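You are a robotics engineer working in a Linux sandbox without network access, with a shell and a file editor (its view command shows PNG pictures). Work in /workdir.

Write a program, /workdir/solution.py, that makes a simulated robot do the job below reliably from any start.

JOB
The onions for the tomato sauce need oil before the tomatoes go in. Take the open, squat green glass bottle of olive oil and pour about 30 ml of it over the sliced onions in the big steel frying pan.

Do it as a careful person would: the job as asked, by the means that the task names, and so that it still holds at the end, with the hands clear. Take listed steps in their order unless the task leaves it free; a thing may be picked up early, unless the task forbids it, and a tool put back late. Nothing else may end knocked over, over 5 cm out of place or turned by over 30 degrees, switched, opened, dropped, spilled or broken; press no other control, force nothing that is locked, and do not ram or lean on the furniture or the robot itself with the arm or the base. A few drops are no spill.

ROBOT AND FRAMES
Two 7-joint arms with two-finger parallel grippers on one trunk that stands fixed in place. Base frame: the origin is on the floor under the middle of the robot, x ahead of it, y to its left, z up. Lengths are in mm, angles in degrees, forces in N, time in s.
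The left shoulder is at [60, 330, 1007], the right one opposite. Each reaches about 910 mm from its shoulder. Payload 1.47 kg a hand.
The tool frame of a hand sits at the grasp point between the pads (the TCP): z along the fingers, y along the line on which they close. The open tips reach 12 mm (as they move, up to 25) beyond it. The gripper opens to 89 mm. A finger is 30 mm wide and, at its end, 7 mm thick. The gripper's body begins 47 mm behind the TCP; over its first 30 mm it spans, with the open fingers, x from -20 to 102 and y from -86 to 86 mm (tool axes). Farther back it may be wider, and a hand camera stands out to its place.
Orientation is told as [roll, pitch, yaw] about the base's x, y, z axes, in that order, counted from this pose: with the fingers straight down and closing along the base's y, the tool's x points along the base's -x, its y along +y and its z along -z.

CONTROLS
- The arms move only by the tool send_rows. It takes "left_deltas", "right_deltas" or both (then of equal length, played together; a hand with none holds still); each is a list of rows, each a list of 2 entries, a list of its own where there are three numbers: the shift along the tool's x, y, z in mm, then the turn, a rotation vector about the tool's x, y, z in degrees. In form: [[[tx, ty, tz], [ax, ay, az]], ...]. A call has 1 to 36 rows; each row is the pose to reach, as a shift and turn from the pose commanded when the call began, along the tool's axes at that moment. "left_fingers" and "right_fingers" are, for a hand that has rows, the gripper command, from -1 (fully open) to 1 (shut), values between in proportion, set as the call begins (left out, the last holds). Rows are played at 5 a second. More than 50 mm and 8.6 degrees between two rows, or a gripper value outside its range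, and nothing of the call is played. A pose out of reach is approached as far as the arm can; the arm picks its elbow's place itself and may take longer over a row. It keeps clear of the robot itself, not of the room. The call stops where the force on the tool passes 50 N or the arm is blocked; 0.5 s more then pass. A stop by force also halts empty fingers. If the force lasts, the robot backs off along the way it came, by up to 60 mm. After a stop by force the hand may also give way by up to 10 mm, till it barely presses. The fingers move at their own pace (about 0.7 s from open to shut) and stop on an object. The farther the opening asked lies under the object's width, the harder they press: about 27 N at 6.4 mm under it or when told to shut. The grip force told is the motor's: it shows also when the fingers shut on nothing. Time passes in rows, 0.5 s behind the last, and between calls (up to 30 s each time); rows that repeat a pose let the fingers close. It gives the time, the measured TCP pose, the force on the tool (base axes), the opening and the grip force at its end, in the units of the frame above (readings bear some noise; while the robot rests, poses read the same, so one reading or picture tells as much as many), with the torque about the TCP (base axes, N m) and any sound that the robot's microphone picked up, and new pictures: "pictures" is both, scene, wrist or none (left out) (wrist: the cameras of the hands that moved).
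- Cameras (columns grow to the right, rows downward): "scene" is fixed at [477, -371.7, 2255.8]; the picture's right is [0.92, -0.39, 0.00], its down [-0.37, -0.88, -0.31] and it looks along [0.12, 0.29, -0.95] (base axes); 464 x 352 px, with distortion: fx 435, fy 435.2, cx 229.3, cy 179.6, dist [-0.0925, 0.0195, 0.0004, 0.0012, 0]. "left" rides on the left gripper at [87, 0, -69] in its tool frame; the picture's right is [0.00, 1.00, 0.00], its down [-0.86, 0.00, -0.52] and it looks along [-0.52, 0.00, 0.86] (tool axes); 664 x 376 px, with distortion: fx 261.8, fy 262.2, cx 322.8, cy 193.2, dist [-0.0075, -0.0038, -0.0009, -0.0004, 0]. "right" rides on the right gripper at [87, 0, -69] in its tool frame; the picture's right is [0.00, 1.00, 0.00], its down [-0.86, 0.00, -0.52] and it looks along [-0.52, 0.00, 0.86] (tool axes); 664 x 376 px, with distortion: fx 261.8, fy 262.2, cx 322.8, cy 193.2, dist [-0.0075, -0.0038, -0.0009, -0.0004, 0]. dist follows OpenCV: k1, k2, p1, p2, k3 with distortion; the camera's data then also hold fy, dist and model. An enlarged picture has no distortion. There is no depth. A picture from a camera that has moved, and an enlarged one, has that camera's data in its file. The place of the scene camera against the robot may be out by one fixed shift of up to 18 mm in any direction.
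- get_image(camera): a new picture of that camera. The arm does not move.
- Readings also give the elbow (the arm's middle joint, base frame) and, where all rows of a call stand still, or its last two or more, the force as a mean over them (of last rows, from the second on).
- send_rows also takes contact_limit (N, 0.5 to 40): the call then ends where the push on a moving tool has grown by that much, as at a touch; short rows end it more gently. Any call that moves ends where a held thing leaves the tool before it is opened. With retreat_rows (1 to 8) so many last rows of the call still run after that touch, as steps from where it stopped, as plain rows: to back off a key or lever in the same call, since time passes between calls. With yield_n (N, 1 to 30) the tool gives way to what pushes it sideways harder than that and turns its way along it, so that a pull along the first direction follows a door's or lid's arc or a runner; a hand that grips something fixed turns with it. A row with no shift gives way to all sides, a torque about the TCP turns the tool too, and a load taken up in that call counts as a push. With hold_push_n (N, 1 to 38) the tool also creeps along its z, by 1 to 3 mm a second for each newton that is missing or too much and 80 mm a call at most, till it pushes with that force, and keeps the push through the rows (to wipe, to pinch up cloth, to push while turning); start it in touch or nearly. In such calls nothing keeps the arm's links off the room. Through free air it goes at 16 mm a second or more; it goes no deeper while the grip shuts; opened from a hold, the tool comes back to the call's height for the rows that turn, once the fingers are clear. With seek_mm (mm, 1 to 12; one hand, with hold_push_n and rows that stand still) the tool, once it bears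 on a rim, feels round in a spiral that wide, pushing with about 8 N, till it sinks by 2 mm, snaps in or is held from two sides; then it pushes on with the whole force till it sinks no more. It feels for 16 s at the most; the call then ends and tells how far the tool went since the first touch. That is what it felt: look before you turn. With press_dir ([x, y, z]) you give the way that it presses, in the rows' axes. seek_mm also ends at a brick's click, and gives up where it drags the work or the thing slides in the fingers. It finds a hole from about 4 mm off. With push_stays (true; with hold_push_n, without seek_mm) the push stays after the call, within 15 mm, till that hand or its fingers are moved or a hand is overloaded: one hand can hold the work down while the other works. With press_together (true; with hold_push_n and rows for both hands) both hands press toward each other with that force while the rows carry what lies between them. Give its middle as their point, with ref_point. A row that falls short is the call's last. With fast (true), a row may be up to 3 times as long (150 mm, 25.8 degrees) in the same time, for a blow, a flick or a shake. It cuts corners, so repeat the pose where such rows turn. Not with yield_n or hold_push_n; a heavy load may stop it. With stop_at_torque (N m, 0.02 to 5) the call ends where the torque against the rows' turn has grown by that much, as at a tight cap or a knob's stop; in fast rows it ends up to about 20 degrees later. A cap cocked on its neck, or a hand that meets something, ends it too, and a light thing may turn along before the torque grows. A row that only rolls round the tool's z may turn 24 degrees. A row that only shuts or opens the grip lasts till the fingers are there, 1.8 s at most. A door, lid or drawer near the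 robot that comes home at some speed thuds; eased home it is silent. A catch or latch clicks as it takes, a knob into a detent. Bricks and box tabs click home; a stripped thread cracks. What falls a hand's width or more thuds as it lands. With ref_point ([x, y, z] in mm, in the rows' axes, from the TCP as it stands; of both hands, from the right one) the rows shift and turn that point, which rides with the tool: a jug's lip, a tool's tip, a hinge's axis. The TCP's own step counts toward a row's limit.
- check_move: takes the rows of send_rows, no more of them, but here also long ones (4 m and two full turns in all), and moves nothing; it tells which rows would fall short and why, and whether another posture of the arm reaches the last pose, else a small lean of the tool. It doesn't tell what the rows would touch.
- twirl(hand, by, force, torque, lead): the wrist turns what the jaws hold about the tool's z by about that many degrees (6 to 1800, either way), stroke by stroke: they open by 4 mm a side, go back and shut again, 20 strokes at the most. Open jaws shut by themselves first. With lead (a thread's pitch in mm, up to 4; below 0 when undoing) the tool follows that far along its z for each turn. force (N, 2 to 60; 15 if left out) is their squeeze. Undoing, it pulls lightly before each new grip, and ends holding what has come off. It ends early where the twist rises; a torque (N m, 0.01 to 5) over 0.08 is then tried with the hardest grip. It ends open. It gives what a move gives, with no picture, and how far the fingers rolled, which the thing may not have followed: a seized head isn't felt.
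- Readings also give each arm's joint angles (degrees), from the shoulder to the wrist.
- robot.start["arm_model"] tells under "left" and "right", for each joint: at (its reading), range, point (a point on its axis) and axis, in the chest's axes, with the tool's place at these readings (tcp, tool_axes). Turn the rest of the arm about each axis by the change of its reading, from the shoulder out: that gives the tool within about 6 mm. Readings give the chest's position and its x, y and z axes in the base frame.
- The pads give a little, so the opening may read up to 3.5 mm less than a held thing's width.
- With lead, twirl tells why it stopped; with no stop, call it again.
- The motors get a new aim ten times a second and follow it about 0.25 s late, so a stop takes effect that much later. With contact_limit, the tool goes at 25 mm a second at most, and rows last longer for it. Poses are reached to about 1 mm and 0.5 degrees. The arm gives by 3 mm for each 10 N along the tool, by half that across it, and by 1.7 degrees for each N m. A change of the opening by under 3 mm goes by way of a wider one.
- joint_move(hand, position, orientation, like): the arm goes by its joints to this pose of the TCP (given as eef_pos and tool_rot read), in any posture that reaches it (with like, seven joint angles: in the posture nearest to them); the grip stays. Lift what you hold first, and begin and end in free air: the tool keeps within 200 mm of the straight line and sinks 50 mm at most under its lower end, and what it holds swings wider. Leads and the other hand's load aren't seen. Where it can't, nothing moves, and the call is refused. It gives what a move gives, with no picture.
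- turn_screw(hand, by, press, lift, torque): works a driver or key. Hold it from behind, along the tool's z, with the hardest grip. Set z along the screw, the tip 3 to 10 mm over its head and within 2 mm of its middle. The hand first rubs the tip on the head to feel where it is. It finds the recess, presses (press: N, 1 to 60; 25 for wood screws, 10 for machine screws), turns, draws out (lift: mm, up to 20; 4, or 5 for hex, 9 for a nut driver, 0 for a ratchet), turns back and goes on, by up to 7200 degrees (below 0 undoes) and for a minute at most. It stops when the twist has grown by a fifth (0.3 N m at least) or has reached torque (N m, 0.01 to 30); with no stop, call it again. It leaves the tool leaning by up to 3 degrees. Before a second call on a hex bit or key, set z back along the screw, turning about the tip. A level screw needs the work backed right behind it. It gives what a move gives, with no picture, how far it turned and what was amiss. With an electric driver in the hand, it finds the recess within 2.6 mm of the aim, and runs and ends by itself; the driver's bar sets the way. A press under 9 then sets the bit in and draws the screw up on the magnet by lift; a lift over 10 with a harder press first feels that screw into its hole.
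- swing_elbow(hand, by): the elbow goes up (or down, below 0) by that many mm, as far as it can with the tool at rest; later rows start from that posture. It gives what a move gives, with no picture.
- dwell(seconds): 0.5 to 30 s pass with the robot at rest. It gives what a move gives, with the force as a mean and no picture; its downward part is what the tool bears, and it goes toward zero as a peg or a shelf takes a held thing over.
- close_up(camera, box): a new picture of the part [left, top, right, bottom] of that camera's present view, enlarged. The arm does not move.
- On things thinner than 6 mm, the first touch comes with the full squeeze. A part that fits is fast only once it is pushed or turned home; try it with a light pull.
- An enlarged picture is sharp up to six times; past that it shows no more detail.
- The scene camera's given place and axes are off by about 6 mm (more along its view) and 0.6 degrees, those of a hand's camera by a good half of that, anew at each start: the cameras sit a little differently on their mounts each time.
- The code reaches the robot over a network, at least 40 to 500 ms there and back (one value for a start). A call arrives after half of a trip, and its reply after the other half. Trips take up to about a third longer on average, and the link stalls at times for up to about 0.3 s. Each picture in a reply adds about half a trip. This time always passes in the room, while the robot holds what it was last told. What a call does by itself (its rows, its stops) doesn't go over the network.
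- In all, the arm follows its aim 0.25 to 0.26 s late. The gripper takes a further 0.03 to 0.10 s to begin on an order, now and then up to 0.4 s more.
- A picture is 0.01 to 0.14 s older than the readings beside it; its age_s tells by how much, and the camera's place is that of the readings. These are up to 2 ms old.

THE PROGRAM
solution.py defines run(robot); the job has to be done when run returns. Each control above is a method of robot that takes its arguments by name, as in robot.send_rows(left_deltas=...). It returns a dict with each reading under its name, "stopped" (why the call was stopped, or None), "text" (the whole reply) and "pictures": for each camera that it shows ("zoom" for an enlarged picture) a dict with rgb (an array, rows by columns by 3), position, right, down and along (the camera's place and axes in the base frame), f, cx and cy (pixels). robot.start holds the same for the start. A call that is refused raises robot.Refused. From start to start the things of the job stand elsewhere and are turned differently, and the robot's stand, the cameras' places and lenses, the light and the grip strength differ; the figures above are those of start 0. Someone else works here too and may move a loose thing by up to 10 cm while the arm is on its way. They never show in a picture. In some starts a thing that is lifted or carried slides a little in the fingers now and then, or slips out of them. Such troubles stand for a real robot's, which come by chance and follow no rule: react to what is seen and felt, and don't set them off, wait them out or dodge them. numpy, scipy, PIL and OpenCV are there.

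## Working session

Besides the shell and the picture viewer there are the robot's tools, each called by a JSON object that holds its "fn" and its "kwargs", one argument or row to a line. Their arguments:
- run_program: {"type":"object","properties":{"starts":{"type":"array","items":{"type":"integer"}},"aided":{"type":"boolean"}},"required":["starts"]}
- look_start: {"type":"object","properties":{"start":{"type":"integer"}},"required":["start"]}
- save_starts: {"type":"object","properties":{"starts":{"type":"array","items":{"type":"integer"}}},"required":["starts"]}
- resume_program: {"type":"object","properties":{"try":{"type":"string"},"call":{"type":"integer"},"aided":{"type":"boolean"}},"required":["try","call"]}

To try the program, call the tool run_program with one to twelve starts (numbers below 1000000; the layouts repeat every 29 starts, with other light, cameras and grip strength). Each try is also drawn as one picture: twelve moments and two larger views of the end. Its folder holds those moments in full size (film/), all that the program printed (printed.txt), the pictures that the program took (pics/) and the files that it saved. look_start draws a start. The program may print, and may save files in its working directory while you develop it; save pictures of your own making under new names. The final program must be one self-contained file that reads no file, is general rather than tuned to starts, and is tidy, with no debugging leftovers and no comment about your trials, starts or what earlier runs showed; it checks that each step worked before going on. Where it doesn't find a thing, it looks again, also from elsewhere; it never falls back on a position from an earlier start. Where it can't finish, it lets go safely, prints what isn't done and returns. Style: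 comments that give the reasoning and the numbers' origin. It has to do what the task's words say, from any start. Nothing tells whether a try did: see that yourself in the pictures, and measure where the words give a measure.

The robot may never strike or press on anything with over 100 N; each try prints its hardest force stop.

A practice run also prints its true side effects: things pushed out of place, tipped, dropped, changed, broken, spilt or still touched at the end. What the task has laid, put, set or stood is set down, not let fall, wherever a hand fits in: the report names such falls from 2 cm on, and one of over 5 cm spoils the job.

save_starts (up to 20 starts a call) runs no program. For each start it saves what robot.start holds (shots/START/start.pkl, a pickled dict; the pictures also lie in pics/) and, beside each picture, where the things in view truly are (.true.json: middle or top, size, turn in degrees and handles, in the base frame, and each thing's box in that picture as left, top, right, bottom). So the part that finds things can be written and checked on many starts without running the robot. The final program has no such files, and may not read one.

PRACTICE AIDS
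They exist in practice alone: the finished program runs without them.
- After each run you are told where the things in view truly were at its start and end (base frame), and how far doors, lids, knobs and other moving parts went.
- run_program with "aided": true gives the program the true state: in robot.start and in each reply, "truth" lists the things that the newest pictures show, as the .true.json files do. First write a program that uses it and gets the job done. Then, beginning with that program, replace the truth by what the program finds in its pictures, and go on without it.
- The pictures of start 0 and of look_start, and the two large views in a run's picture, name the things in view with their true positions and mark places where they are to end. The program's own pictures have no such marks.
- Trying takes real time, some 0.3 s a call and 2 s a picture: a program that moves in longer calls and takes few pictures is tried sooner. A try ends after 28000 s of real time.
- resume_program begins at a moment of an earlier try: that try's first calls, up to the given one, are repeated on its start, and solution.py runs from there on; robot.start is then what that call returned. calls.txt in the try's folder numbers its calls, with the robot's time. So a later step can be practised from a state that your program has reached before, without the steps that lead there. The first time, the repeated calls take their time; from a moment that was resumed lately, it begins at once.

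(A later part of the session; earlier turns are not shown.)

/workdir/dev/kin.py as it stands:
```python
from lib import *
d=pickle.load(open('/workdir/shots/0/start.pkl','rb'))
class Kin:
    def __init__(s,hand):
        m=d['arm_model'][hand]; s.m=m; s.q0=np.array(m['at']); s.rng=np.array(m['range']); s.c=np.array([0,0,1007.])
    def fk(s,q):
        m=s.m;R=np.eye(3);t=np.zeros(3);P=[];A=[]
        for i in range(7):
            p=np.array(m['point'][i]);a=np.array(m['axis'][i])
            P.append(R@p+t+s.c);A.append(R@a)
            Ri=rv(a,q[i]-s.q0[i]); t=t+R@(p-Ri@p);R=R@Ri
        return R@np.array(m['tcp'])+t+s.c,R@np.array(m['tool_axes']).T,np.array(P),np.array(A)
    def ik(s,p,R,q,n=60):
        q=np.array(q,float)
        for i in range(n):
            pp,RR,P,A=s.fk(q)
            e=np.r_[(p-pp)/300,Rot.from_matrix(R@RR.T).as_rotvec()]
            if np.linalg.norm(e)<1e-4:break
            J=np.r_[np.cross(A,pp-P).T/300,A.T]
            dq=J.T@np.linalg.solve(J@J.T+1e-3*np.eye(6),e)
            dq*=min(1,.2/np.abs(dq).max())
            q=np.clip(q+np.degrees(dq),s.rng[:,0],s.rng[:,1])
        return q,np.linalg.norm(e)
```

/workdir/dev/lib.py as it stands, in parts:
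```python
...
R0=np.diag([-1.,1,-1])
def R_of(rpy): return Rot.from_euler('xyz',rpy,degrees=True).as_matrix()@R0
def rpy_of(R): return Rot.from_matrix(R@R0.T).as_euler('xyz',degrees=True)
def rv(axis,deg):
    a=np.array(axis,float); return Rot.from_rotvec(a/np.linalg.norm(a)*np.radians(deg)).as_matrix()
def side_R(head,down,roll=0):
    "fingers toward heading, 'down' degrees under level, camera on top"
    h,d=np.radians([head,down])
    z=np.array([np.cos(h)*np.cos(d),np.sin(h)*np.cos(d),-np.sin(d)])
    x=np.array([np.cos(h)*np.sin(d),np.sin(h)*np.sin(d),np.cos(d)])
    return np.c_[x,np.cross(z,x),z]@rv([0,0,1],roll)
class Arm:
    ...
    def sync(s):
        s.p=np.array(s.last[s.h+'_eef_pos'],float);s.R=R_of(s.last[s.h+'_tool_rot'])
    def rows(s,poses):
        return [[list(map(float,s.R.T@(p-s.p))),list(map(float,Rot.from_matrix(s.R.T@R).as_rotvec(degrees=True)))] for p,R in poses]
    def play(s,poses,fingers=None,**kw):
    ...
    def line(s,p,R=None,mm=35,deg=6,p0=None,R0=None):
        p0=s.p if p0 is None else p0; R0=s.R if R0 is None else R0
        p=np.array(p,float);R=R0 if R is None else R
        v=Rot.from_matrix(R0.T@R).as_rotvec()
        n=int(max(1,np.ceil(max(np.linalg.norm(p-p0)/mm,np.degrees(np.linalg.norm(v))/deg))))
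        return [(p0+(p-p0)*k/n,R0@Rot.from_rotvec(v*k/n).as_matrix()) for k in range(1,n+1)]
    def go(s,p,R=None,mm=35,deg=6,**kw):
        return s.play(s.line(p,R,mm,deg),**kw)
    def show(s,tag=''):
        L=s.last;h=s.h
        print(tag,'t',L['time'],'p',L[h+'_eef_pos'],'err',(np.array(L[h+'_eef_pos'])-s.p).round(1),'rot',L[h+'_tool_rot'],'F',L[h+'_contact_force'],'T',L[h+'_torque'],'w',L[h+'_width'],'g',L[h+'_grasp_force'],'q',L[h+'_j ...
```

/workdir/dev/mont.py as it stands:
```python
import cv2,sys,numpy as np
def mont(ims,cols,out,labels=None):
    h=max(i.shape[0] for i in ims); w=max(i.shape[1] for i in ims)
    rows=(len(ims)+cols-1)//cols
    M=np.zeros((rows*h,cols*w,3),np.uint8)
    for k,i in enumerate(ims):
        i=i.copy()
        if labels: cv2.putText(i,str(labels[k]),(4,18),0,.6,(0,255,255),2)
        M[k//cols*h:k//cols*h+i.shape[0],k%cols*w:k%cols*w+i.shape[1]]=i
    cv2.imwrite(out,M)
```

{"fn": "run_program", "kwargs": {
  "starts": [30],
  "aided": true
}}

```text
start 30: the program ran to its end; ended at 38 s after 5 calls; force stops 0; side effects: none; picture: runs/003_start30/film.png
truly, at the start (base frame, mm): olive oil bottle middle [718.0, -268.0, 1065.0], turned 175.0 degrees; frying pan middle [760.0, 261.0, 1033.0], turned 32.0 degrees; peeled tomato middle [499.0, -75.0, 1051.0]; onion slice middle [524.0, 185.0, 1002.0], turned -130.0 degrees; peeled tomato middle [497.0, -97.0, 1024.0]; onion slice middle [554.0, 130.0, 999.0], turned 179.0 degrees; peeled tomato middle [551.0, -66.0, 1038.0]; onion slice middle [529.0, 226.0, 997.0], turned -158.0 degrees; peeled tomato middle [473.0, -146.0, 1025.0]; onion slice middle [567.0, 125.0, 993.0], turned 134.0 degrees; onion slice middle [546.0, 195.0, 993.0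], turned 61.0 degrees; tuna can middle [614.0, -507.0, 1103.0], turned 152.0 degrees; parmesan chunk middle [517.0, -396.0, 1013.0], turned 166.0 degrees; onion slice middle [600.0, 99.0, 993.0], turned 128.0 degrees; onion slice middle [603.0, 121.0, 997.0], turned -85.0 degrees; peeled tomato middle [518.0, -168.0, 1039.0]
truly, at the end (base frame, mm): olive oil bottle middle [718.0, -268.0, 1065.0], turned 175.0 degrees; frying pan middle [760.0, 261.0, 1033.0], turned 32.0 degrees; peeled tomato middle [499.0, -75.0, 1051.0]; onion slice middle [541.0, 135.0, 997.0], turned -128.0 degrees; onion slice middle [524.0, 185.0, 1002.0], turned -130.0 degrees; peeled tomato middle [497.0, -97.0, 1024.0]; onion slice middle [554.0, 130.0, 999.0], turned 179.0 degrees; peeled tomato middle [551.0, -66.0, 1038.0]; onion slice middle [529.0, 226.0, 997.0], turned -158.0 degrees; peeled tomato middle [473.0, -146.0, 1025.0]; onion slice middle [567.0, 125.0, 993.0], turned 134.0 degrees; onion slice middle [546.0, 195.0, 993.0], turned 61.0 degrees; tuna can middle [614.0, -507.0, 1103.0], turned 152.0 degrees; parmesan chunk middle [517.0, -396.0, 1013.0], turned 166.0 degrees; onion slice middle [600.0, 99.0, 993.0], turned 128.0 degrees; onion slice middle [603.0, 121.0, 997.0], turned -85.0 degrees
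[-0.01, 0.02, -0.02]
left_width: 88.9
left_grasp_force: 0.1
left_joint angles: [35.9, -13.7, 6.2, 81.1, 1.6, 112.5, -137.5]
left_elbow: [43.5, 335.5, 1301.4]
right_eef_pos: [265.2, -540.0, 1260.1]
right_tool_rot: [0.0, 0.0, 0.0]
right_contact_force: [-0.5, -0.5, -0.1]
right_mean force: [0.12, 0.06, 0.04]
right_torque: [0.02, 0.01, -0.04]
right_width: 88.6
right_grasp_force: 0.1
right_joint angles: [-41.8, -22.7, -2.4, 88.8, -1.0, 113.8, 135.6]
right_elbow: [11.1, -286.6, 1294.9]
chest position: [-0.1, -0.0, 1007.0]
chest axes: [[1.0, 0.0, 0.0], [0.0, 1.0, 0.0], [0.0, 0.0, 1.0]]
time: 7.6
left_eef_pos: [307.6, 90.1, 1260.1]
left_tool_rot: [0.0, 0.0, 0.0]
left_contact_force: [-0.3, -0.4, -1.2]
left_mean force: [0.05, -0.01, 0.12]
left_torque: [-0.02, 0.01, 0.0]
left_width: 88.9
left_grasp_force: 0.0
left_joint angles: [35.9, -13.7, 6.2, 81.1, 1.6, 112.5, -137.5]
left_elbow: [43.5, 335.5, 1301.4]
right_eef_pos: [265.2, -540.0, 1260.1]
right_tool_rot: [0.0, 0.0, 0.0]
right_contact_force: [-0.2, 0.7, -0.2]
right_mean force: [-0.12, 0.05, -0.01]
right_torque: [-0.01, 0.0, -0.03]
right_width: 88.6
right_grasp_force: 0.1
right_joint angles: [-41.8, -22.7, -2.4, 88.8, -1.0, 113.8, 135.6]
right_elbow: [11.1, -286.6, 1294.9]
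chest position: [-0.1, -0.0, 1007.0]
chest axes: [[1.0, 0.0, 0.0], [0.0, 1.0, 0.0], [0.0, 0.0, 1.0]]
time: 38.3
left_eef_pos: [307.6, 90.1, 1260.1]
left_tool_rot: [0.0, 0.0, 0.0]
left_contact_force: [0.0, 0.8, 0.1]
left_mean force: [-0.02, -0.01, -0.01]
left_torque: [0.02, 0.0, 0.02]
left_width: 88.9
left_grasp_force: 0.0
left_joint angles: [35.9, -13.7, 6.2, 81.1, 1.6, 112.5, -137.5]
left_elbow: [43.5, 335.5, 1301.4]
right_eef_pos: [265.2, -540.0, 1260.1]
right_tool_rot: [0.0, 0.0, 0.0]
right_contact_force: [-0.5, -0.5, 0.6]
right_mean force: [0.01, 0.02, -0.02]
right_torque: [0.02, -0.02, 0.01]
right_width: 88.6
right_grasp_force: 0.0
right_joint angles: [-41.8, -22.7, -2.4, 88.8, -1.0, 113.8, 135.6]
right_elbow: [11.1, -286.6, 1294.9]
chest position: [-0.1, -0.0, 1007.0]
chest axes: [[1.0, 0.0, 0.0], [0.0, 1.0, 0.0], [0.0, 0.0, 1.0]]
dict_keys(['stopped', 'text', 'time', 'left_eef_pos', 'left_tool_rot', 'left_contact_force', 'left_mean force', 'left_torque', 'left_width', 'left_grasp_force', 'left_joint angles', 'left_elbow', 'right_eef_pos', 'right_tool_rot', 'right_contact_force', 'right_mean force', 'right_torque', 'right_width', 'right_grasp_force', 'right_joint angles', 'right_elbow', 'chest position', 'chest axes', 'truth', 'pictures'])
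```

```bash
cd /workdir; ls -R runs/003_start30 | head -40; head -3 runs/003_start30/printed.txt; cat runs/003_start30/calls.txt; cat runs/003_start30/pics/*zoom.json
```

```text
runs/003_start30:
calls.txt
film
film.png
pics
printed.txt
solution.py

runs/003_start30/film:
00_0s.png
01_0s.png
02_8s.png
03_8s.png
04_8s.png
05_8s.png
06_38s.png
07_38s.png
08_38s.png
09_38s.png
10_38s.png
11_38s.png

runs/003_start30/pics:
000_left.json
000_left.png
000_right.json
000_right.png
000_scene.json
000_scene.png
001_zoom.json
001_zoom.png
002_zoom.json
002_zoom.png
{'name': 'olive oil bottle', 'centre': [718.0, -268.0, 1065.0], 'size': [110.0, 108.0, 170.0], 'yaw': 175.0, 'tilt': 0, 'foot_top_z': [980.0, 1150.0]}
<class 'list'>
time: 2.0
1 0.1 s close_up
2 0.3 s close_up
3 2.0 s dwell
4 7.6 s dwell
5 38.3 s dwell
{"position": [668.1, -912.5, 1856.5], "right": [0.9923, 0.1242, 0.0], "down": [0.0775, -0.6194, -0.7813], "along": [-0.097, 0.7752, -0.6242], "f": 1497.5, "cx": 53.0, "cy": -175.4, "age_s": 0.092}{"position": [668.1, -912.5, 1856.5], "right": [0.9923, 0.1242, 0.0], "down": [0.0775, -0.6194, -0.7813], "along": [-0.097, 0.7752, -0.6242], "f": 746.8, "cx": 208.4, "cy": -0.8, "age_s": 0.092}
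```

View /workdir/runs/003_start30/film.png

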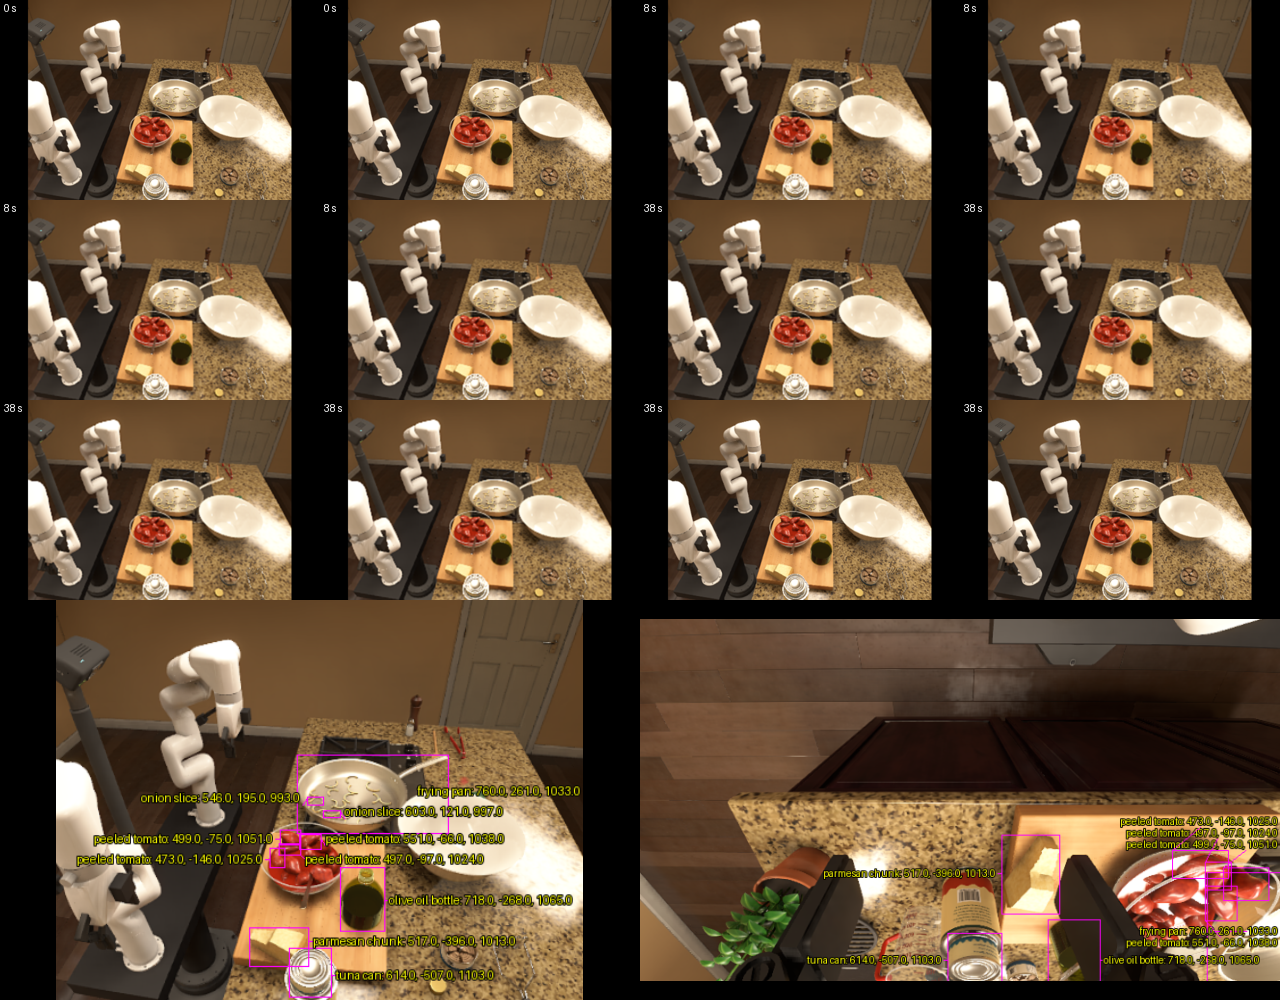

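```bash
cd /workdir; cat > dev/e1.py <<'E'
def run(robot):
    a=Arm(robot,'right')
    b=np.array([t for t in robot.start['truth'] if 'bottle' in t['name']][0]['centre'])
    # down view, camera behind -> which way does the camera sit when fingers are level?
    a.go([380,-400,1400],R_of([0,0,0]));a.show()
    a.go(b+[-150,0,300],pictures='wrist');a.show()
    a.go(b+[-150,430,300],pictures='wrist');a.show()
    for head in (0,45,90):
      for down in (0,20,40):
        for roll in (0,180):
            R=side_R(head,down,roll)
            r=robot.check_move(right_deltas=a.rows([(b+[0,0,70],R)]))
            print(head,down,roll,r['text'][:300])
E
cat dev/lib.py dev/e1.py > solution.py
cd dev; python3 -c "
from kin import *
k=Kin('right')
print(side_R(0,90).round(2), R0)
rng=np.random.default_rng(0)
for head in (0,45,90):
  for down in (0,30):
    for roll in (0,180):
      q,e=k.ik(np.array([718,-268,1135.]),side_R(head,down,roll),[0,20,0,70,0,30,0 if roll else 170],200)
      print(head,down,roll,q.round(),round(e,3))
print(k.fk(np.zeros(7)))
"
```

```text
[[ 1.  0.  0.]
 [ 0. -1.  0.]
 [ 0.  0. -1.]] [[-1.  0.  0.]
 [ 0.  1.  0.]
 [ 0.  0. -1.]]
0 0 0 [  23.    4.  -17.  113. -167.   27.  169.] 0.0
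0 0 180 [  23.    4.  -17.  113. -167.   27.  -11.] 0.0
0 30 0 [-12.   5.  15. 113. -41.   4.  41.] 0.0
0 30 180 [ 71.  10. -66. 115.  16.   1. 175.] 0.0
45 0 0 [-71.  34.  80. 107.  91.  31. 175.] 0.938
45 0 180 [-22.  12.  15. 108. 108.  57.  54.] 0.0
45 30 0 [ 54.  25. -74.  97.  87.  66. 175.] 1.635
45 30 180 [-4. 10. -1. 98. 65. 47. 93.] 0.0
90 0 0 [-16.  51.  -4.  52.  89. 108. 175.] 1.427
90 0 180 [-35.  56.  41.  53.  56.  93.  81.] 0.0
90 30 0 [ -8.  56. -27.  28.  83. 112. 175.] 1.621
90 30 180 [-25.  64.  66.  23.   4. 100. 101.] 0.003
(array([ -40.97897786, -329.9498921 , 1889.2925405 ]), array([[-9.99999997e-01,  7.35443723e-05,  1.28696524e-05],
       [-7.35441898e-05, -9.99999997e-01,  1.41811521e-05],
       [ 1.28706953e-05,  1.41802056e-05,  1.00000000e+00]]), array([[  60.        , -330.        , 1007.        ],
       [  60.        , -330.        , 1007.        ],
       [  60.03635093, -329.94615833, 1300.0449211 ],
       [ 112.50306009, -329.96161322, 1299.98018169],
       [  35.03072672, -329.99753844, 1642.49156292],
       [  35.03072672, -329.99753844, 1642.49156292],
       [ -40.98090574, -329.95201644, 1739.49254053]]), array([[ 0.00000000e+00,  0.00000000e+00,  1.00000000e+00],
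       [-7.96808509e-05,  1.00002280e+00,  0.00000000e+00],
       [ 7.08728513e-05, -4.29533736e-05,  9.99995662e-01],
       [-2.11162146e-05,  9.99943068e-01, -2.94377030e-05],
       [ 3.17376117e-05,  2.45512542e-05,  1.00005039e+00],
       [ 2.64021536e-05,  1.00001102e+00, -1.41816482e-05],
       [ 1.28696524e-05,  1.41811521e-05,  1.00000000e+00]]))
```

{"fn": "run_program", "kwargs": {
  "starts": [30],
  "aided": true
}}

```text
start 30: the program ran to its end; ended at 7 s after 21 calls; force stops 0; side effects: none; picture: runs/004_start30/film.png
truly, at the start (base frame, mm): olive oil bottle middle [718.0, -268.0, 1065.0], turned 175.0 degrees; frying pan middle [760.0, 261.0, 1033.0], turned 32.0 degrees; peeled tomato middle [499.0, -75.0, 1051.0]; onion slice middle [524.0, 185.0, 1002.0], turned -130.0 degrees; peeled tomato middle [497.0, -97.0, 1024.0]; onion slice middle [554.0, 130.0, 999.0], turned 179.0 degrees; peeled tomato middle [551.0, -66.0, 1038.0]; onion slice middle [529.0, 226.0, 997.0], turned -158.0 degrees; peeled tomato middle [473.0, -146.0, 1025.0]; onion slice middle [567.0, 125.0, 993.0], turned 134.0 degrees; onion slice middle [546.0, 195.0, 993.0], turned 61.0 degrees; tuna can middle [614.0, -507.0, 1103.0], turned 152.0 degrees; parmesan chunk middle [517.0, -396.0, 1013.0], turned 166.0 degrees; onion slice middle [600.0, 99.0, 993.0], turned 128.0 degrees; onion slice middle [603.0, 121.0, 997.0], turned -85.0 degrees; peeled tomato middle [518.0, -168.0, 1039.0]
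truly, at the end (base frame, mm): olive oil bottle middle [718.0, -268.0, 1065.0], turned 175.0 degrees; frying pan middle [760.0, 261.0, 1033.0], turned 32.0 degrees; peeled tomato middle [499.0, -75.0, 1051.0]; onion slice middle [524.0, 185.0, 1002.0], turned -130.0 degrees; peeled tomato middle [497.0, -97.0, 1024.0]; onion slice middle [554.0, 130.0, 999.0], turned 179.0 degrees; peeled tomato middle [551.0, -66.0, 1038.0]; peeled tomato middle [518.0, -168.0, 1039.0]; onion slice middle [529.0, 226.0, 997.0], turned -158.0 degrees; peeled tomato middle [473.0, -146.0, 1025.0]; onion slice middle [567.0, 125.0, 993.0], turned 134.0 degrees; onion slice middle [546.0, 195.0, 993.0], turned 61.0 degrees; serving spoon middle [580.0, -244.0, 1064.0], turned 91.0 degrees; peeled tomato middle [502.0, -195.0, 1011.0]; peeled tomato middle [551.0, -214.0, 1026.0]; onion slice middle [600.0, 99.0, 993.0], turned 128.0 degrees
 t 1.9 p [353.2, -434.1, 1364.9] err [-26.8 -34.1 -35.1] rot [0.0, 0.0, 0.1] F [0.6, 0.2, 0.1] T [0.02, 0.02, -0.04] w 88.6 g 0.1 q [-28.2, 12.1, 17.4, 21.5, -6.5, 146.8, 163.3]
 t 2.7 p [368.4, -420.5, 1361.0] err [-199.6 -152.5   -4. ] rot [-0.1, -0.1, 0.0] F [0.0, 0.5, -0.5] T [-0.02, 0.0, 0.03] w 88.6 g 0.0 q [-25.5, 12.2, 17.8, 23.1, -6.5, 145.0, 166.5]
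 t 4.7 p [368.0, -260.9, 1361.8] err [-200.  -422.9   -3.2] rot [0.0, -0.1, 0.0] F [-0.2, 0.4, -0.1] T [0.0, -0.03, -0.01] w 88.6 g 0.1 q [44.6, 18.6, -83.2, 22.4, 38.8, 149.4, 176.5]
0 0 0 every row is in reach
0 0 180 every row is in reach
0 20 0 every row is in reach
0 20 180 every row is in reach
0 40 0 every row is in reach
0 40 180 every row is in reach
45 0 0 right hand would fall short: row 1 (row 1: the arm would meet the robot's body; short by 369.0 mm and 107.0 degrees; another posture of the arm reaches the last pose)
45 0 180 every row is in reach
45 20 0 right hand would fall short: row 1 (row 1: the arm would meet the robot's body; short by 355.0 mm and 100.0 degrees; another posture of the arm reaches the last pose)
45 20 180 every row is in reach
45 40 0 right hand would fall short: row 1 (row 1: the arm would meet the robot's body; short by 335.0 mm and 91.0 degrees; another posture of the arm reaches the last pose)
45 40 180 every row is in reach
90 0 0 right hand would fall short: row 1 (row 1: the arm would meet the robot's body; short by 437.0 mm and 103.0 degrees; no clear posture reaches the last pose from here)
90 0 180 right hand would fall short: row 1 (row 1: the arm is stretched; short by 75.0 mm and 18.0 degrees; no clear posture reaches the last pose from here)
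90 20 0 right hand would fall short: row 1 (row 1: the arm would meet the robot's body; short by 370.0 mm and 79.0 degrees; no clear posture reaches the last pose from here)
90 20 180 right hand would fall short: row 1 (row 1: the arm is stretched; short by 91.0 mm and 20.0 degrees; no clear posture reaches the last pose from here)
90 40 0 right hand would fall short: row 1 (row 1: the arm would meet the robot's body; short by 299.0 mm and 59.0 degrees; no clear posture reaches the last pose from here)
90 40 180 right hand would fall short: row 1 (row 1: the arm is stretched; short by 91.0 mm and 18.0 degrees; no clear posture reaches the last pose from here)
```

View /workdir/runs/003_start30/pics/001_zoom.png

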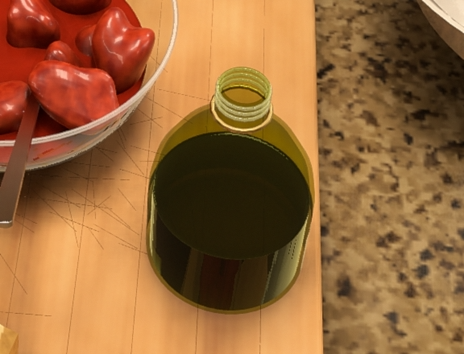

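```bash
cd /workdir/dev; python3 -c "
from kin import *
k=Kin('right')
for p,h,dn in [([380,-420,1330],0,30),([400,-400,1330],10,20),([450,-290,1250],5,10),([560,-280,1140],5,0),([718,-268,1135],5,0),([668,-268,1135],5,0),([668,-268,1135],5,15),([668,-268,1135],30,0)]:
    q,e=k.ik(np.array(p,float),side_R(h,dn),[0,-20,0,100,0,0,0],200);print(p,h,dn,q.round(),round(e,3),k.fk(q)[2][[3,5,6]].round().tolist())
for h in (0,20,40,60):
  for roll in (0,90,-90):
    p=[665,200,1130]
    q,e=k.ik(np.array(p,float),side_R(h,0,roll),[30,20,0,100,0,-30,roll],200);print(p,h,roll,q.round(),round(e,3),k.fk(q)[2][[3,5,6]].round().tolist())
"
cd ..; cat > dev/e1.py <<'E'
def run(robot):
    a=Arm(robot,'right')
    b=np.array([t for t in robot.start['truth'] if 'bottle' in t['name']][0]['centre'])
    a.last=robot.joint_move(hand='right',position=[450,-400,1330],orientation=list(rpy_of(side_R(0,25))),like=[-10,-45,0,85,0,70,0]);a.sync();a.show()
    print(a.last['text'][:200])
    robot.get_image(camera='right')
    a.go(b+[-200,0,200],side_R(0,10),pictures='both');a.show()
    a.go(b+[-130,0,90],side_R(0,0),pictures='both');a.show()
    robot.close_up(camera='right',box=[210,70,440,280])
    a.go(b+[-70,0,90],side_R(0,0),pictures='wrist');a.show()
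    robot.close_up(camera='right',box=[240,110,410,240])
    a.go(b+[-70,0,200],side_R(0,20),pictures='wrist');a.show()
    a.go([560,100,1300],side_R(40,20),pictures='both');a.show()
E
cat dev/lib.py dev/e1.py > solution.py
```

```text
[380, -420, 1330] 0 30 [  2. -59. -12. 128.  -2.  50. -10.] 0.0 [[-163.0, -348.0, 1203.0], [129.0, -406.0, 1389.0], [250.0, -420.0, 1405.0]]
[400, -400, 1330] 10 20 [ 12. -63. -18. 136.   1.  36. -18.] 0.0 [[-168.0, -395.0, 1187.0], [143.0, -422.0, 1346.0], [261.0, -424.0, 1381.0]]
[450, -290, 1250] 5 10 [  4. -57.   2. 158.   1.  -2.   0.] 0.0 [[-155.0, -345.0, 1212.0], [195.0, -313.0, 1218.0], [303.0, -303.0, 1276.0]]
[560, -280, 1140] 5 0 [  2. -10.   4. 156.   2. -56.  -0.] 0.0 [[60.0, -326.0, 1305.0], [314.0, -301.0, 1064.0], [411.0, -293.0, 1140.0]]
[718, -268, 1135] 5 0 [ -1.  17.   8. 123.   2. -50.  -3.] 0.0 [[195.0, -325.0, 1272.0], [472.0, -285.0, 1059.0], [569.0, -281.0, 1135.0]]
[668, -268, 1135] 5 0 [ -1.   9.   8. 134.   3. -54.  -3.] 0.0 [[158.0, -324.0, 1288.0], [422.0, -286.0, 1059.0], [519.0, -281.0, 1135.0]]
[668, -268, 1135] 5 15 [ -3.  -1.  10. 133.   4. -28.  -3.] 0.0 [[108.0, -323.0, 1301.0], [411.0, -287.0, 1126.0], [524.0, -281.0, 1174.0]]
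[668, -268, 1135] 30 0 [103. -48. -97. 130. -34. -32. -20.] 0.0 [[162.0, -534.0, 1199.0], [441.0, -368.0, 1064.0], [538.0, -343.0, 1135.0]]
[665, 200, 1130] 0 0 [ 59.  65.  -7.  35.  89. -53. -78.] 0.198 [[211.0, -86.0, 1084.0], [403.0, 208.0, 1102.0], [503.0, 138.0, 1117.0]]
[665, 200, 1130] 0 90 [ 59.  65.  -7.  35.  89. -53.  12.] 0.198 [[211.0, -86.0, 1084.0], [403.0, 208.0, 1102.0], [503.0, 138.0, 1117.0]]
[665, 200, 1130] 0 -90 [  59.   65.   -7.   35.   89.  -53. -167.] 0.198 [[211.0, -86.0, 1084.0], [403.0, 208.0, 1102.0], [503.0, 138.0, 1117.0]]
[665, 200, 1130] 20 0 [ 68.  55. -26.  61.  72. -31. -45.] 0.0 [[184.0, -92.0, 1136.0], [415.0, 166.0, 1076.0], [524.0, 149.0, 1130.0]]
[665, 200, 1130] 20 90 [ 68.  55. -26.  61.  72. -31.  45.] 0.0 [[184.0, -92.0, 1136.0], [415.0, 166.0, 1076.0], [524.0, 149.0, 1130.0]]
[665, 200, 1130] 20 -90 [  68.   55.  -26.   61.   72.  -31. -135.] 0.0 [[184.0, -92.0, 1136.0], [415.0, 166.0, 1076.0], [524.0, 149.0, 1130.0]]
[665, 200, 1130] 40 0 [ 41.  42.   2.  84.   4. -36.  -5.] 0.0 [[235.0, -175.0, 1191.0], [472.0, 46.0, 1054.0], [550.0, 104.0, 1130.0]]
[665, 200, 1130] 40 90 [ 41.  42.   2.  84.   4. -36.  85.] 0.0 [[235.0, -175.0, 1191.0], [472.0, 46.0, 1054.0], [550.0, 104.0, 1130.0]]
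[665, 200, 1130] 40 -90 [ 41.  42.   2.  84.   4. -36. -95.] 0.0 [[235.0, -175.0, 1191.0], [472.0, 46.0, 1054.0], [550.0, 104.0, 1130.0]]
[665, 200, 1130] 60 0 [ 13.  53.  30.  69. -59. -30.  29.] 0.0 [[308.0, -245.0, 1148.0], [574.0, -32.0, 1064.0], [590.0, 70.0, 1130.0]]
[665, 200, 1130] 60 90 [ 13.  53.  30.  69. -59. -30. 119.] 0.0 [[308.0, -245.0, 1148.0], [574.0, -32.0, 1064.0], [590.0, 70.0, 1130.0]]
[665, 200, 1130] 60 -90 [ 13.  53.  30.  69. -59. -30. -61.] 0.0 [[308.0, -245.0, 1148.0], [574.0, -32.0, 1064.0], [590.0, 70.0, 1130.0]]
```

{"fn": "run_program", "kwargs": {
  "starts": [30],
  "aided": true
}}

```text
start 30: the program ran to its end; ended at 14 s after 9 calls; force stops 0; side effects: none; picture: runs/005_start30/film.png
truly, at the start (base frame, mm): olive oil bottle middle [718.0, -268.0, 1065.0], turned 175.0 degrees; frying pan middle [760.0, 261.0, 1033.0], turned 32.0 degrees; peeled tomato middle [499.0, -75.0, 1051.0]; onion slice middle [524.0, 185.0, 1002.0], turned -130.0 degrees; peeled tomato middle [497.0, -97.0, 1024.0]; onion slice middle [554.0, 130.0, 999.0], turned 179.0 degrees; peeled tomato middle [551.0, -66.0, 1038.0]; onion slice middle [529.0, 226.0, 997.0], turned -158.0 degrees; peeled tomato middle [473.0, -146.0, 1025.0]; onion slice middle [567.0, 125.0, 993.0], turned 134.0 degrees; onion slice middle [546.0, 195.0, 993.0], turned 61.0 degrees; tuna can middle [614.0, -507.0, 1103.0], turned 152.0 degrees; parmesan chunk middle [517.0, -396.0, 1013.0], turned 166.0 degrees; onion slice middle [600.0, 99.0, 993.0], turned 128.0 degrees; onion slice middle [603.0, 121.0, 997.0], turned -85.0 degrees; peeled tomato middle [518.0, -168.0, 1039.0]
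truly, at the end (base frame, mm): olive oil bottle middle [718.0, -268.0, 1065.0], turned 175.0 degrees; frying pan middle [760.0, 261.0, 1033.0], turned 32.0 degrees; onion slice middle [554.0, 130.0, 999.0], turned 179.0 degrees; onion slice middle [541.0, 135.0, 997.0], turned -128.0 degrees; onion slice middle [603.0, 121.0, 997.0], turned -85.0 degrees; onion slice middle [567.0, 125.0, 993.0], turned 134.0 degrees; peeled tomato middle [499.0, -75.0, 1051.0]; onion slice middle [600.0, 99.0, 993.0], turned 128.0 degrees; peeled tomato middle [551.0, -66.0, 1038.0]; onion slice middle [639.0, 79.0, 999.0], turned -24.0 degrees; onion slice middle [524.0, 185.0, 1002.0], turned -130.0 degrees; onion slice middle [633.0, 169.0, 996.0], turned -41.0 degrees; onion slice middle [608.0, 179.0, 993.0], turned 11.0 degrees; onion slice middle [648.0, 63.0, 993.0], turned -93.0 degrees; onion slice middle [546.0, 195.0, 993.0], turned 61.0 degrees; onion slice middle [657.0, 128.0, 993.0], turned -7.0 degrees
 t 4.2 p [449.9, -399.9, 1330.4] err [0. 0. 0.] rot [0.3, 64.9, -179.8] F [0.5, 0.2, 0.2] T [0.02, 0.01, -0.04] w 88.6 g 0.1 q [-51.4, -24.7, 10.2, 94.4, -132.6, -59.7, 134.9]
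time: 4.2
left_eef_pos: [307.6, 90.1, 1260.1]
left_tool_rot: [0.0, 0.0, 0.0]
left_contact_force: [-1.1, -0.4, -0.1]
left_torque: [0.0, -0.01, 0.01]
left_width: 88.9
left_grasp_force: 0.0
left_joint an
 t 6.0 p [519.3, -267.4, 1266.7] err [1.3 0.6 1.7] rot [0.3, 80.0, -179.8] F [-0.2, -0.4, 0.3] T [-0.01, 0.05, 0.01] w 88.6 g 0.1 q [-29.5, -36.6, 16.7, 125.3, -113.4, -18.7, 121.8]
 t 7.6 p [589.2, -267.4, 1152.2] err [ 1.2  0.6 -2.8] rot [-148.1, 89.8, 32.3] F [-0.5, -0.4, 0.0] T [0.01, 0.0, -0.01] w 88.6 g 0.1 q [29.4, -23.1, -19.9, 137.4, -157.7, 29.0, 152.6]
 t 9.0 p [648.1, -265.7, 1154.0] err [ 0.1  2.3 -1. ] rot [-153.8, 89.9, 26.5] F [0.7, 0.0, -0.2] T [0.02, 0.06, 0.0] w 88.6 g 0.2 q [32.2, -11.0, -23.8, 125.9, -161.7, 27.9, 159.3]
 t 11.1 p [647.3, -268.6, 1264.1] err [-0.7 -0.6 -0.9] rot [0.5, 70.2, -179.7] F [0.9, 0.0, 0.7] T [-0.01, -0.03, 0.01] w 88.6 g 0.1 q [24.3, -13.8, -19.6, 116.7, -48.7, 8.9, 45.7]
 t 14.1 p [560.6, 99.2, 1299.5] err [ 0.6 -0.8 -0.5] rot [0.2, 70.3, -139.9] F [0.1, 0.2, 0.3] T [0.0, 0.03, 0.0] w 88.6 g 0.1 q [56.6, -0.4, -16.1, 101.4, -3.7, 8.7, 3.6]
```

```bash
cd /workdir/dev; ls ../runs/005_start30/pics/*.png; python3 -c "
from mont import *
import glob
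f=sorted(glob.glob('../runs/005_start30/pics/*.png'))[3:]
mont([cv2.imread(i) for i in f],3,'m.png',[i.split('/')[-1] for i in f])
"
```

```text
../runs/005_start30/pics/000_left.png
../runs/005_start30/pics/000_right.png
../runs/005_start30/pics/000_scene.png
../runs/005_start30/pics/002_right.png
../runs/005_start30/pics/003_right.png
../runs/005_start30/pics/003_scene.png
../runs/005_start30/pics/004_right.png
../runs/005_start30/pics/004_scene.png
../runs/005_start30/pics/005_zoom.png
../runs/005_start30/pics/006_right.png
../runs/005_start30/pics/007_zoom.png
../runs/005_start30/pics/008_right.png
../runs/005_start30/pics/009_right.png
../runs/005_start30/pics/009_scene.png
```

View /workdir/dev/m.png

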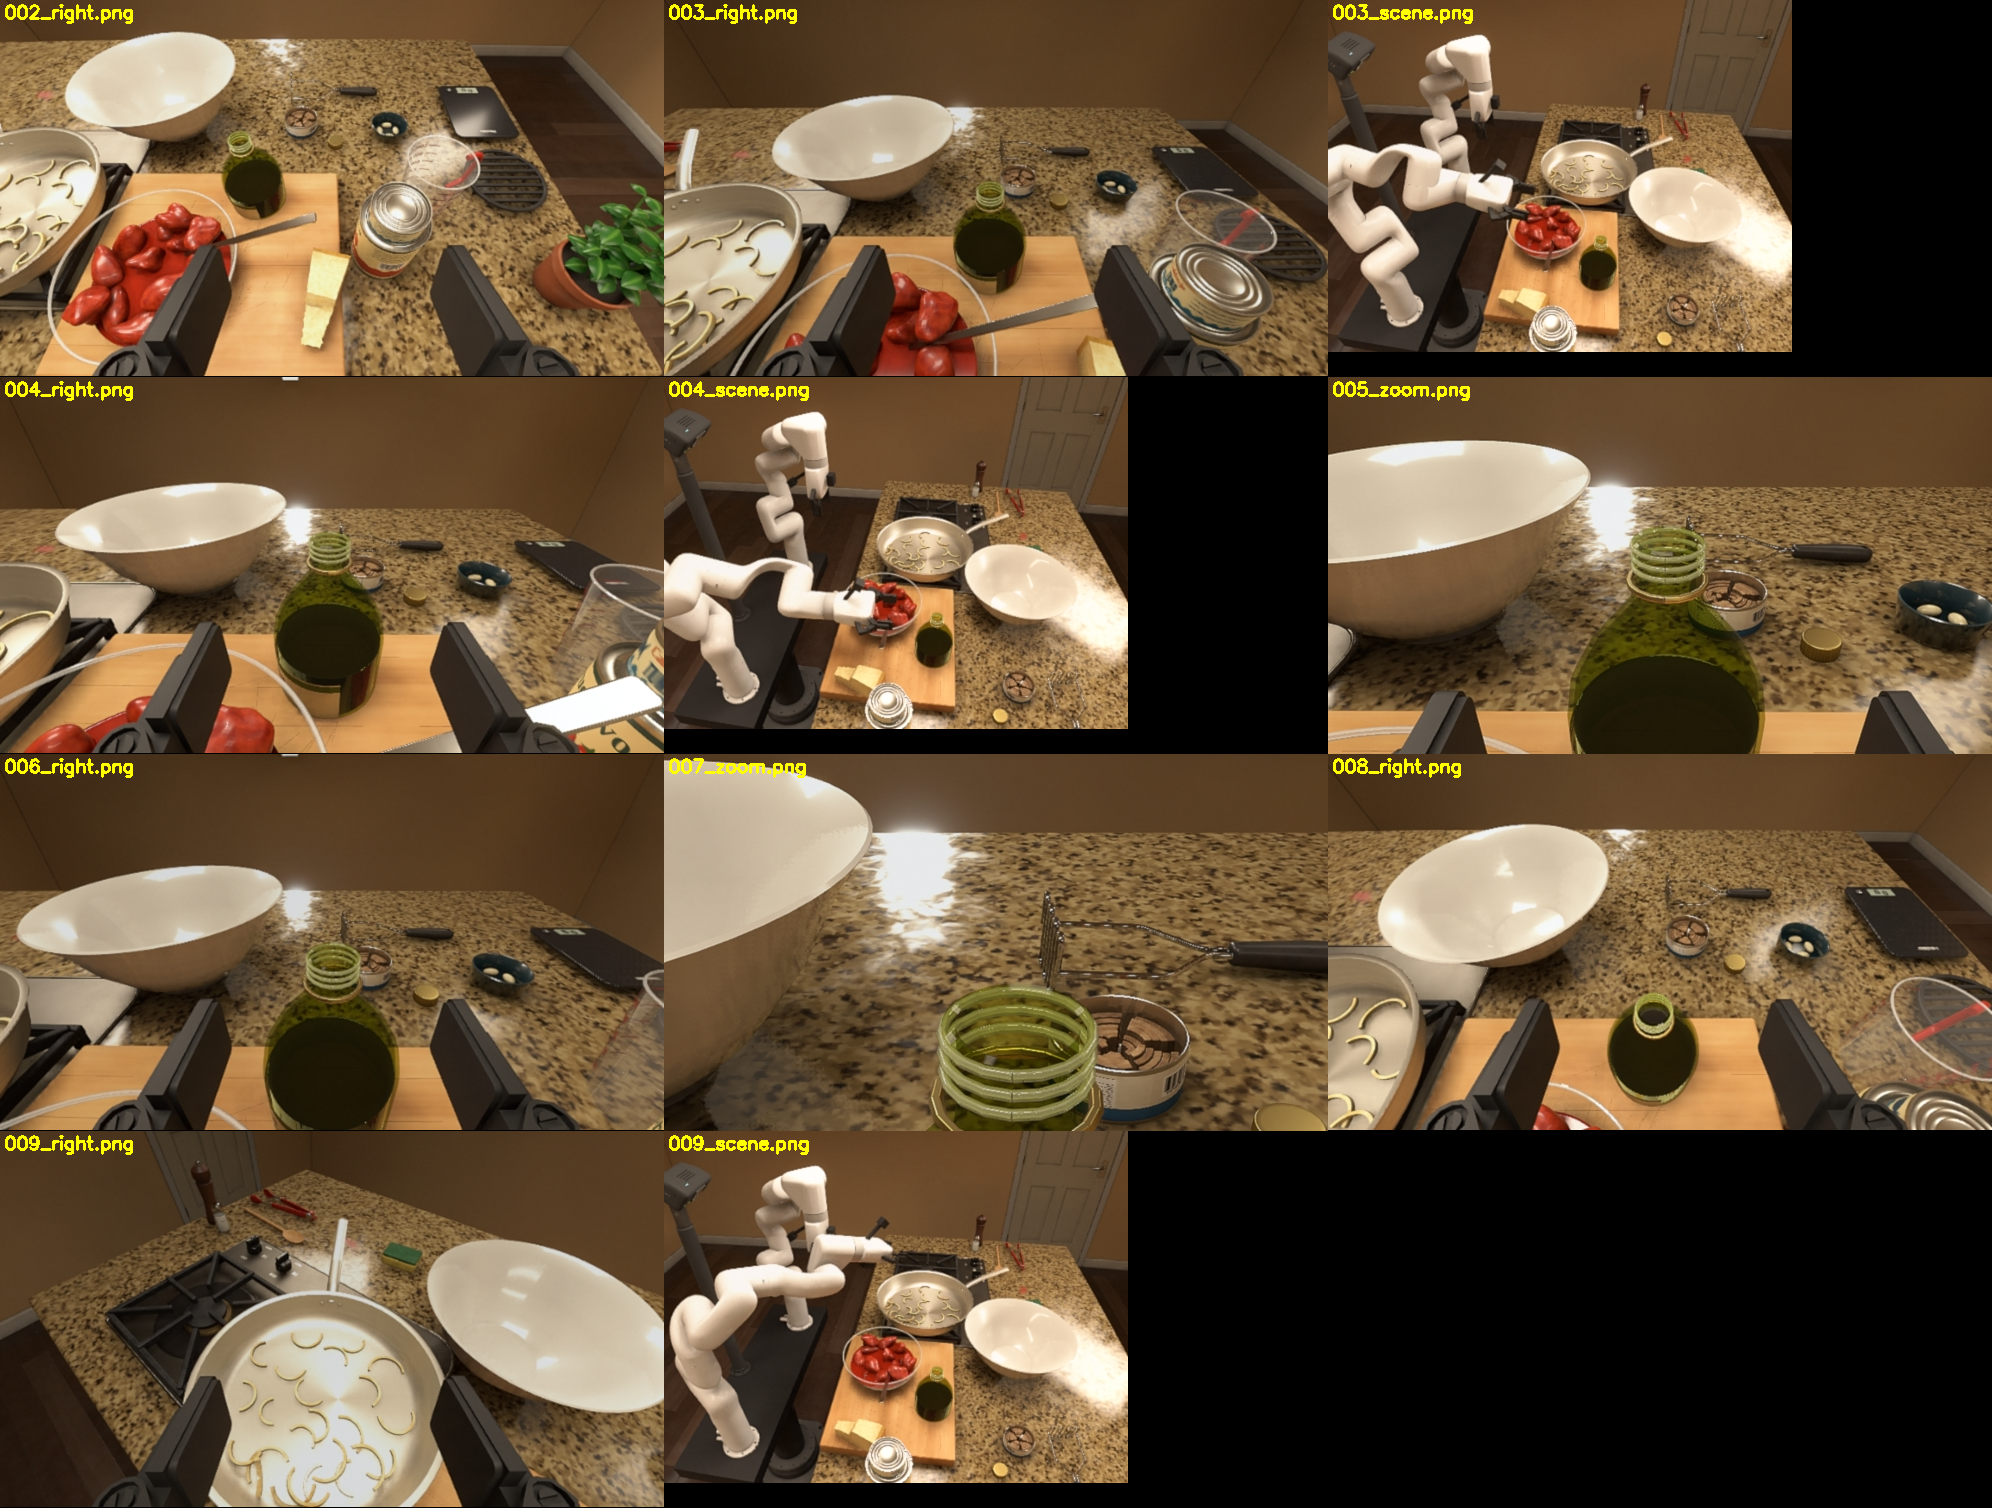

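```bash
cd /workdir/dev; cat > cam.py <<'E'
import json,cv2,numpy as np
def load(f):
    c=json.load(open(f.replace('.png','.json'))); c={k:(np.array(v) if isinstance(v,list) else v) for k,v in c.items()}
    c['rgb']=cv2.imread(f)[:,:,::-1].copy(); return c
def proj(c,P):
    d=np.asarray(P,float)-c['position']; z=d@c['along']; x=d@c['right']/z;y=d@c['down']/z
    if 'dist' in c:
        k1,k2,p1,p2,k3=c['dist'];r=x*x+y*y;g=1+k1*r+k2*r*r+k3*r**3
        x,y=x*g+2*p1*x*y+p2*(r+2*x*x),y*g+p1*(r+2*y*y)+2*p2*x*y
    return np.stack([c['f']*x+c['cx'],c.get('fy',c['f'])*y+c['cy']],-1)
def circ(c,r,n=72):
    t=np.linspace(0,2*np.pi,n,endpoint=False);return np.array(c)+r*np.c_[np.cos(t),np.sin(t),0*t]
E
python3 -c "
from cam import *
from mont import *
ims=[]
for f in ['005_zoom','006_right','003_right']:
    c=load(f'../runs/005_start30/pics/{f}.png')
    # resample on the vertical plane through the axis
    Y,Z=np.meshgrid(np.arange(70,-70,-.25),np.arange(1170,950,-.25))
    uv=proj(c,np.stack([718+0*Y,-268+Y,Z],-1)).astype('f4')
    im=cv2.remap(c['rgb'][:,:,::-1].copy(),uv[...,0],uv[...,1],cv2.INTER_CUBIC)
    im=(255*(im/255.)**.7).astype('u1')
    for z in range(960,1170,10):
        y=int((1170-z)*4);cv2.line(im,(0,y),(15,y),(255,255,0));cv2.putText(im,str(z-980),(15,y+4),0,.4,(255,255,0))
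        for x in range(0,560,40): cv2.circle(im,(x,y),1,(255,255,0),-1)
    ims.append(im)
mont(ims,3,'m.png')
"
```

```text
(no output)
```

View /workdir/dev/m.png

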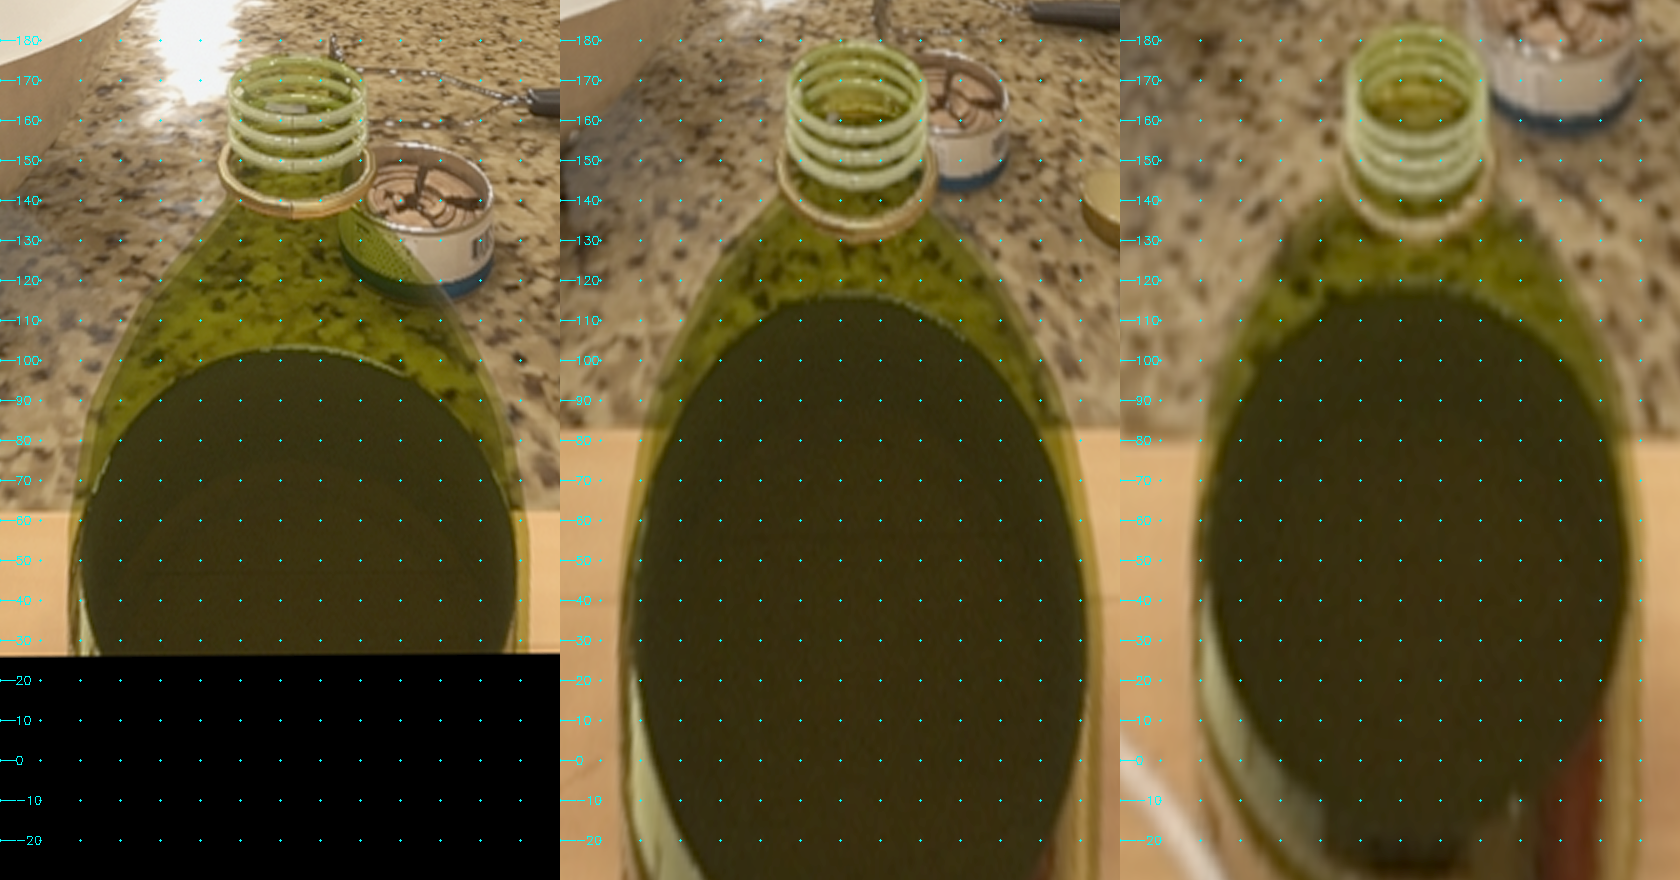

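```bash
cd /workdir; cat >> dev/lib.py <<'E'
def tb(r):
    l=[t for t in r.get('truth',[]) if 'bottle' in t['name']]
    return l[0] if l else None
def rel(a):
    t=tb(a.last)
    if t:
        R=R_of(a.last['right_tool_rot']);print('   bottle',t['centre'],t['tilt'],t['yaw'],'in tool',(R.T@(np.array(t['centre'])-a.last['right_eef_pos'])).round(1))
def weigh(a,s=10):
    a.last=a.r.dwell(seconds=s);print('   t',a.last['time'],'mean F',a.last['right_mean force'],'w',a.last['right_width']);return np.array(a.last['right_mean force'])
E
cat > dev/e1.py <<'E'
def run(robot):
    a=Arm(robot,'right')
    b=np.array(tb(robot.start)['centre'])
    a.last=robot.joint_move(hand='right',position=[450,-400,1330],orientation=list(rpy_of(side_R(0,35))),like=[0,-45,0,110,0,40,0]);a.sync();a.show()
    R=side_R(5,15)
    g=b+[0,0,72]
    a.go(g-R[:,2]*90+[0,0,30],R,pictures='wrist');a.show()
    b=np.array(tb(a.last)['centre']);g=b+[0,0,72]
    a.go(g-R[:,2]*50,mm=15)
    a.play(a.line(g-R[:,2]*3,mm=8)+[(g-R[:,2]*3,R)]*2,pictures='wrist');a.show();rel(a)
    weigh(a,30)
    a.play([(a.p,a.R)]*6,fingers=1,pictures='wrist');a.show();rel(a)
    a.go(a.p+[0,0,15],mm=3,pictures='wrist');a.show();rel(a)
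    for i in range(4):weigh(a,30)
    a.go(a.p+[0,0,30],mm=5,pictures='wrist');a.show();rel(a)
    for ang in (20,40,60,0):
        a.go(a.p,rv([np.cos(.087),np.sin(.087),0],-ang)@R,deg=2,pictures='both');a.show(ang);rel(a)
        weigh(a,30)
        a.last=robot.send_rows(right_deltas=[[[0,0,0],[0,0,0]]],pictures='wrist');rel(a)
    for ang in (15,30,45,0):
        a.go(a.p,R@rv([0,1,0],-ang),deg=2,pictures='both');a.show(ang);rel(a)
        weigh(a,30)
        a.last=robot.send_rows(right_deltas=[[[0,0,0],[0,0,0]]],pictures='wrist');rel(a)
E
cat dev/lib.py dev/e1.py > solution.py
```

```text
(no output)
```

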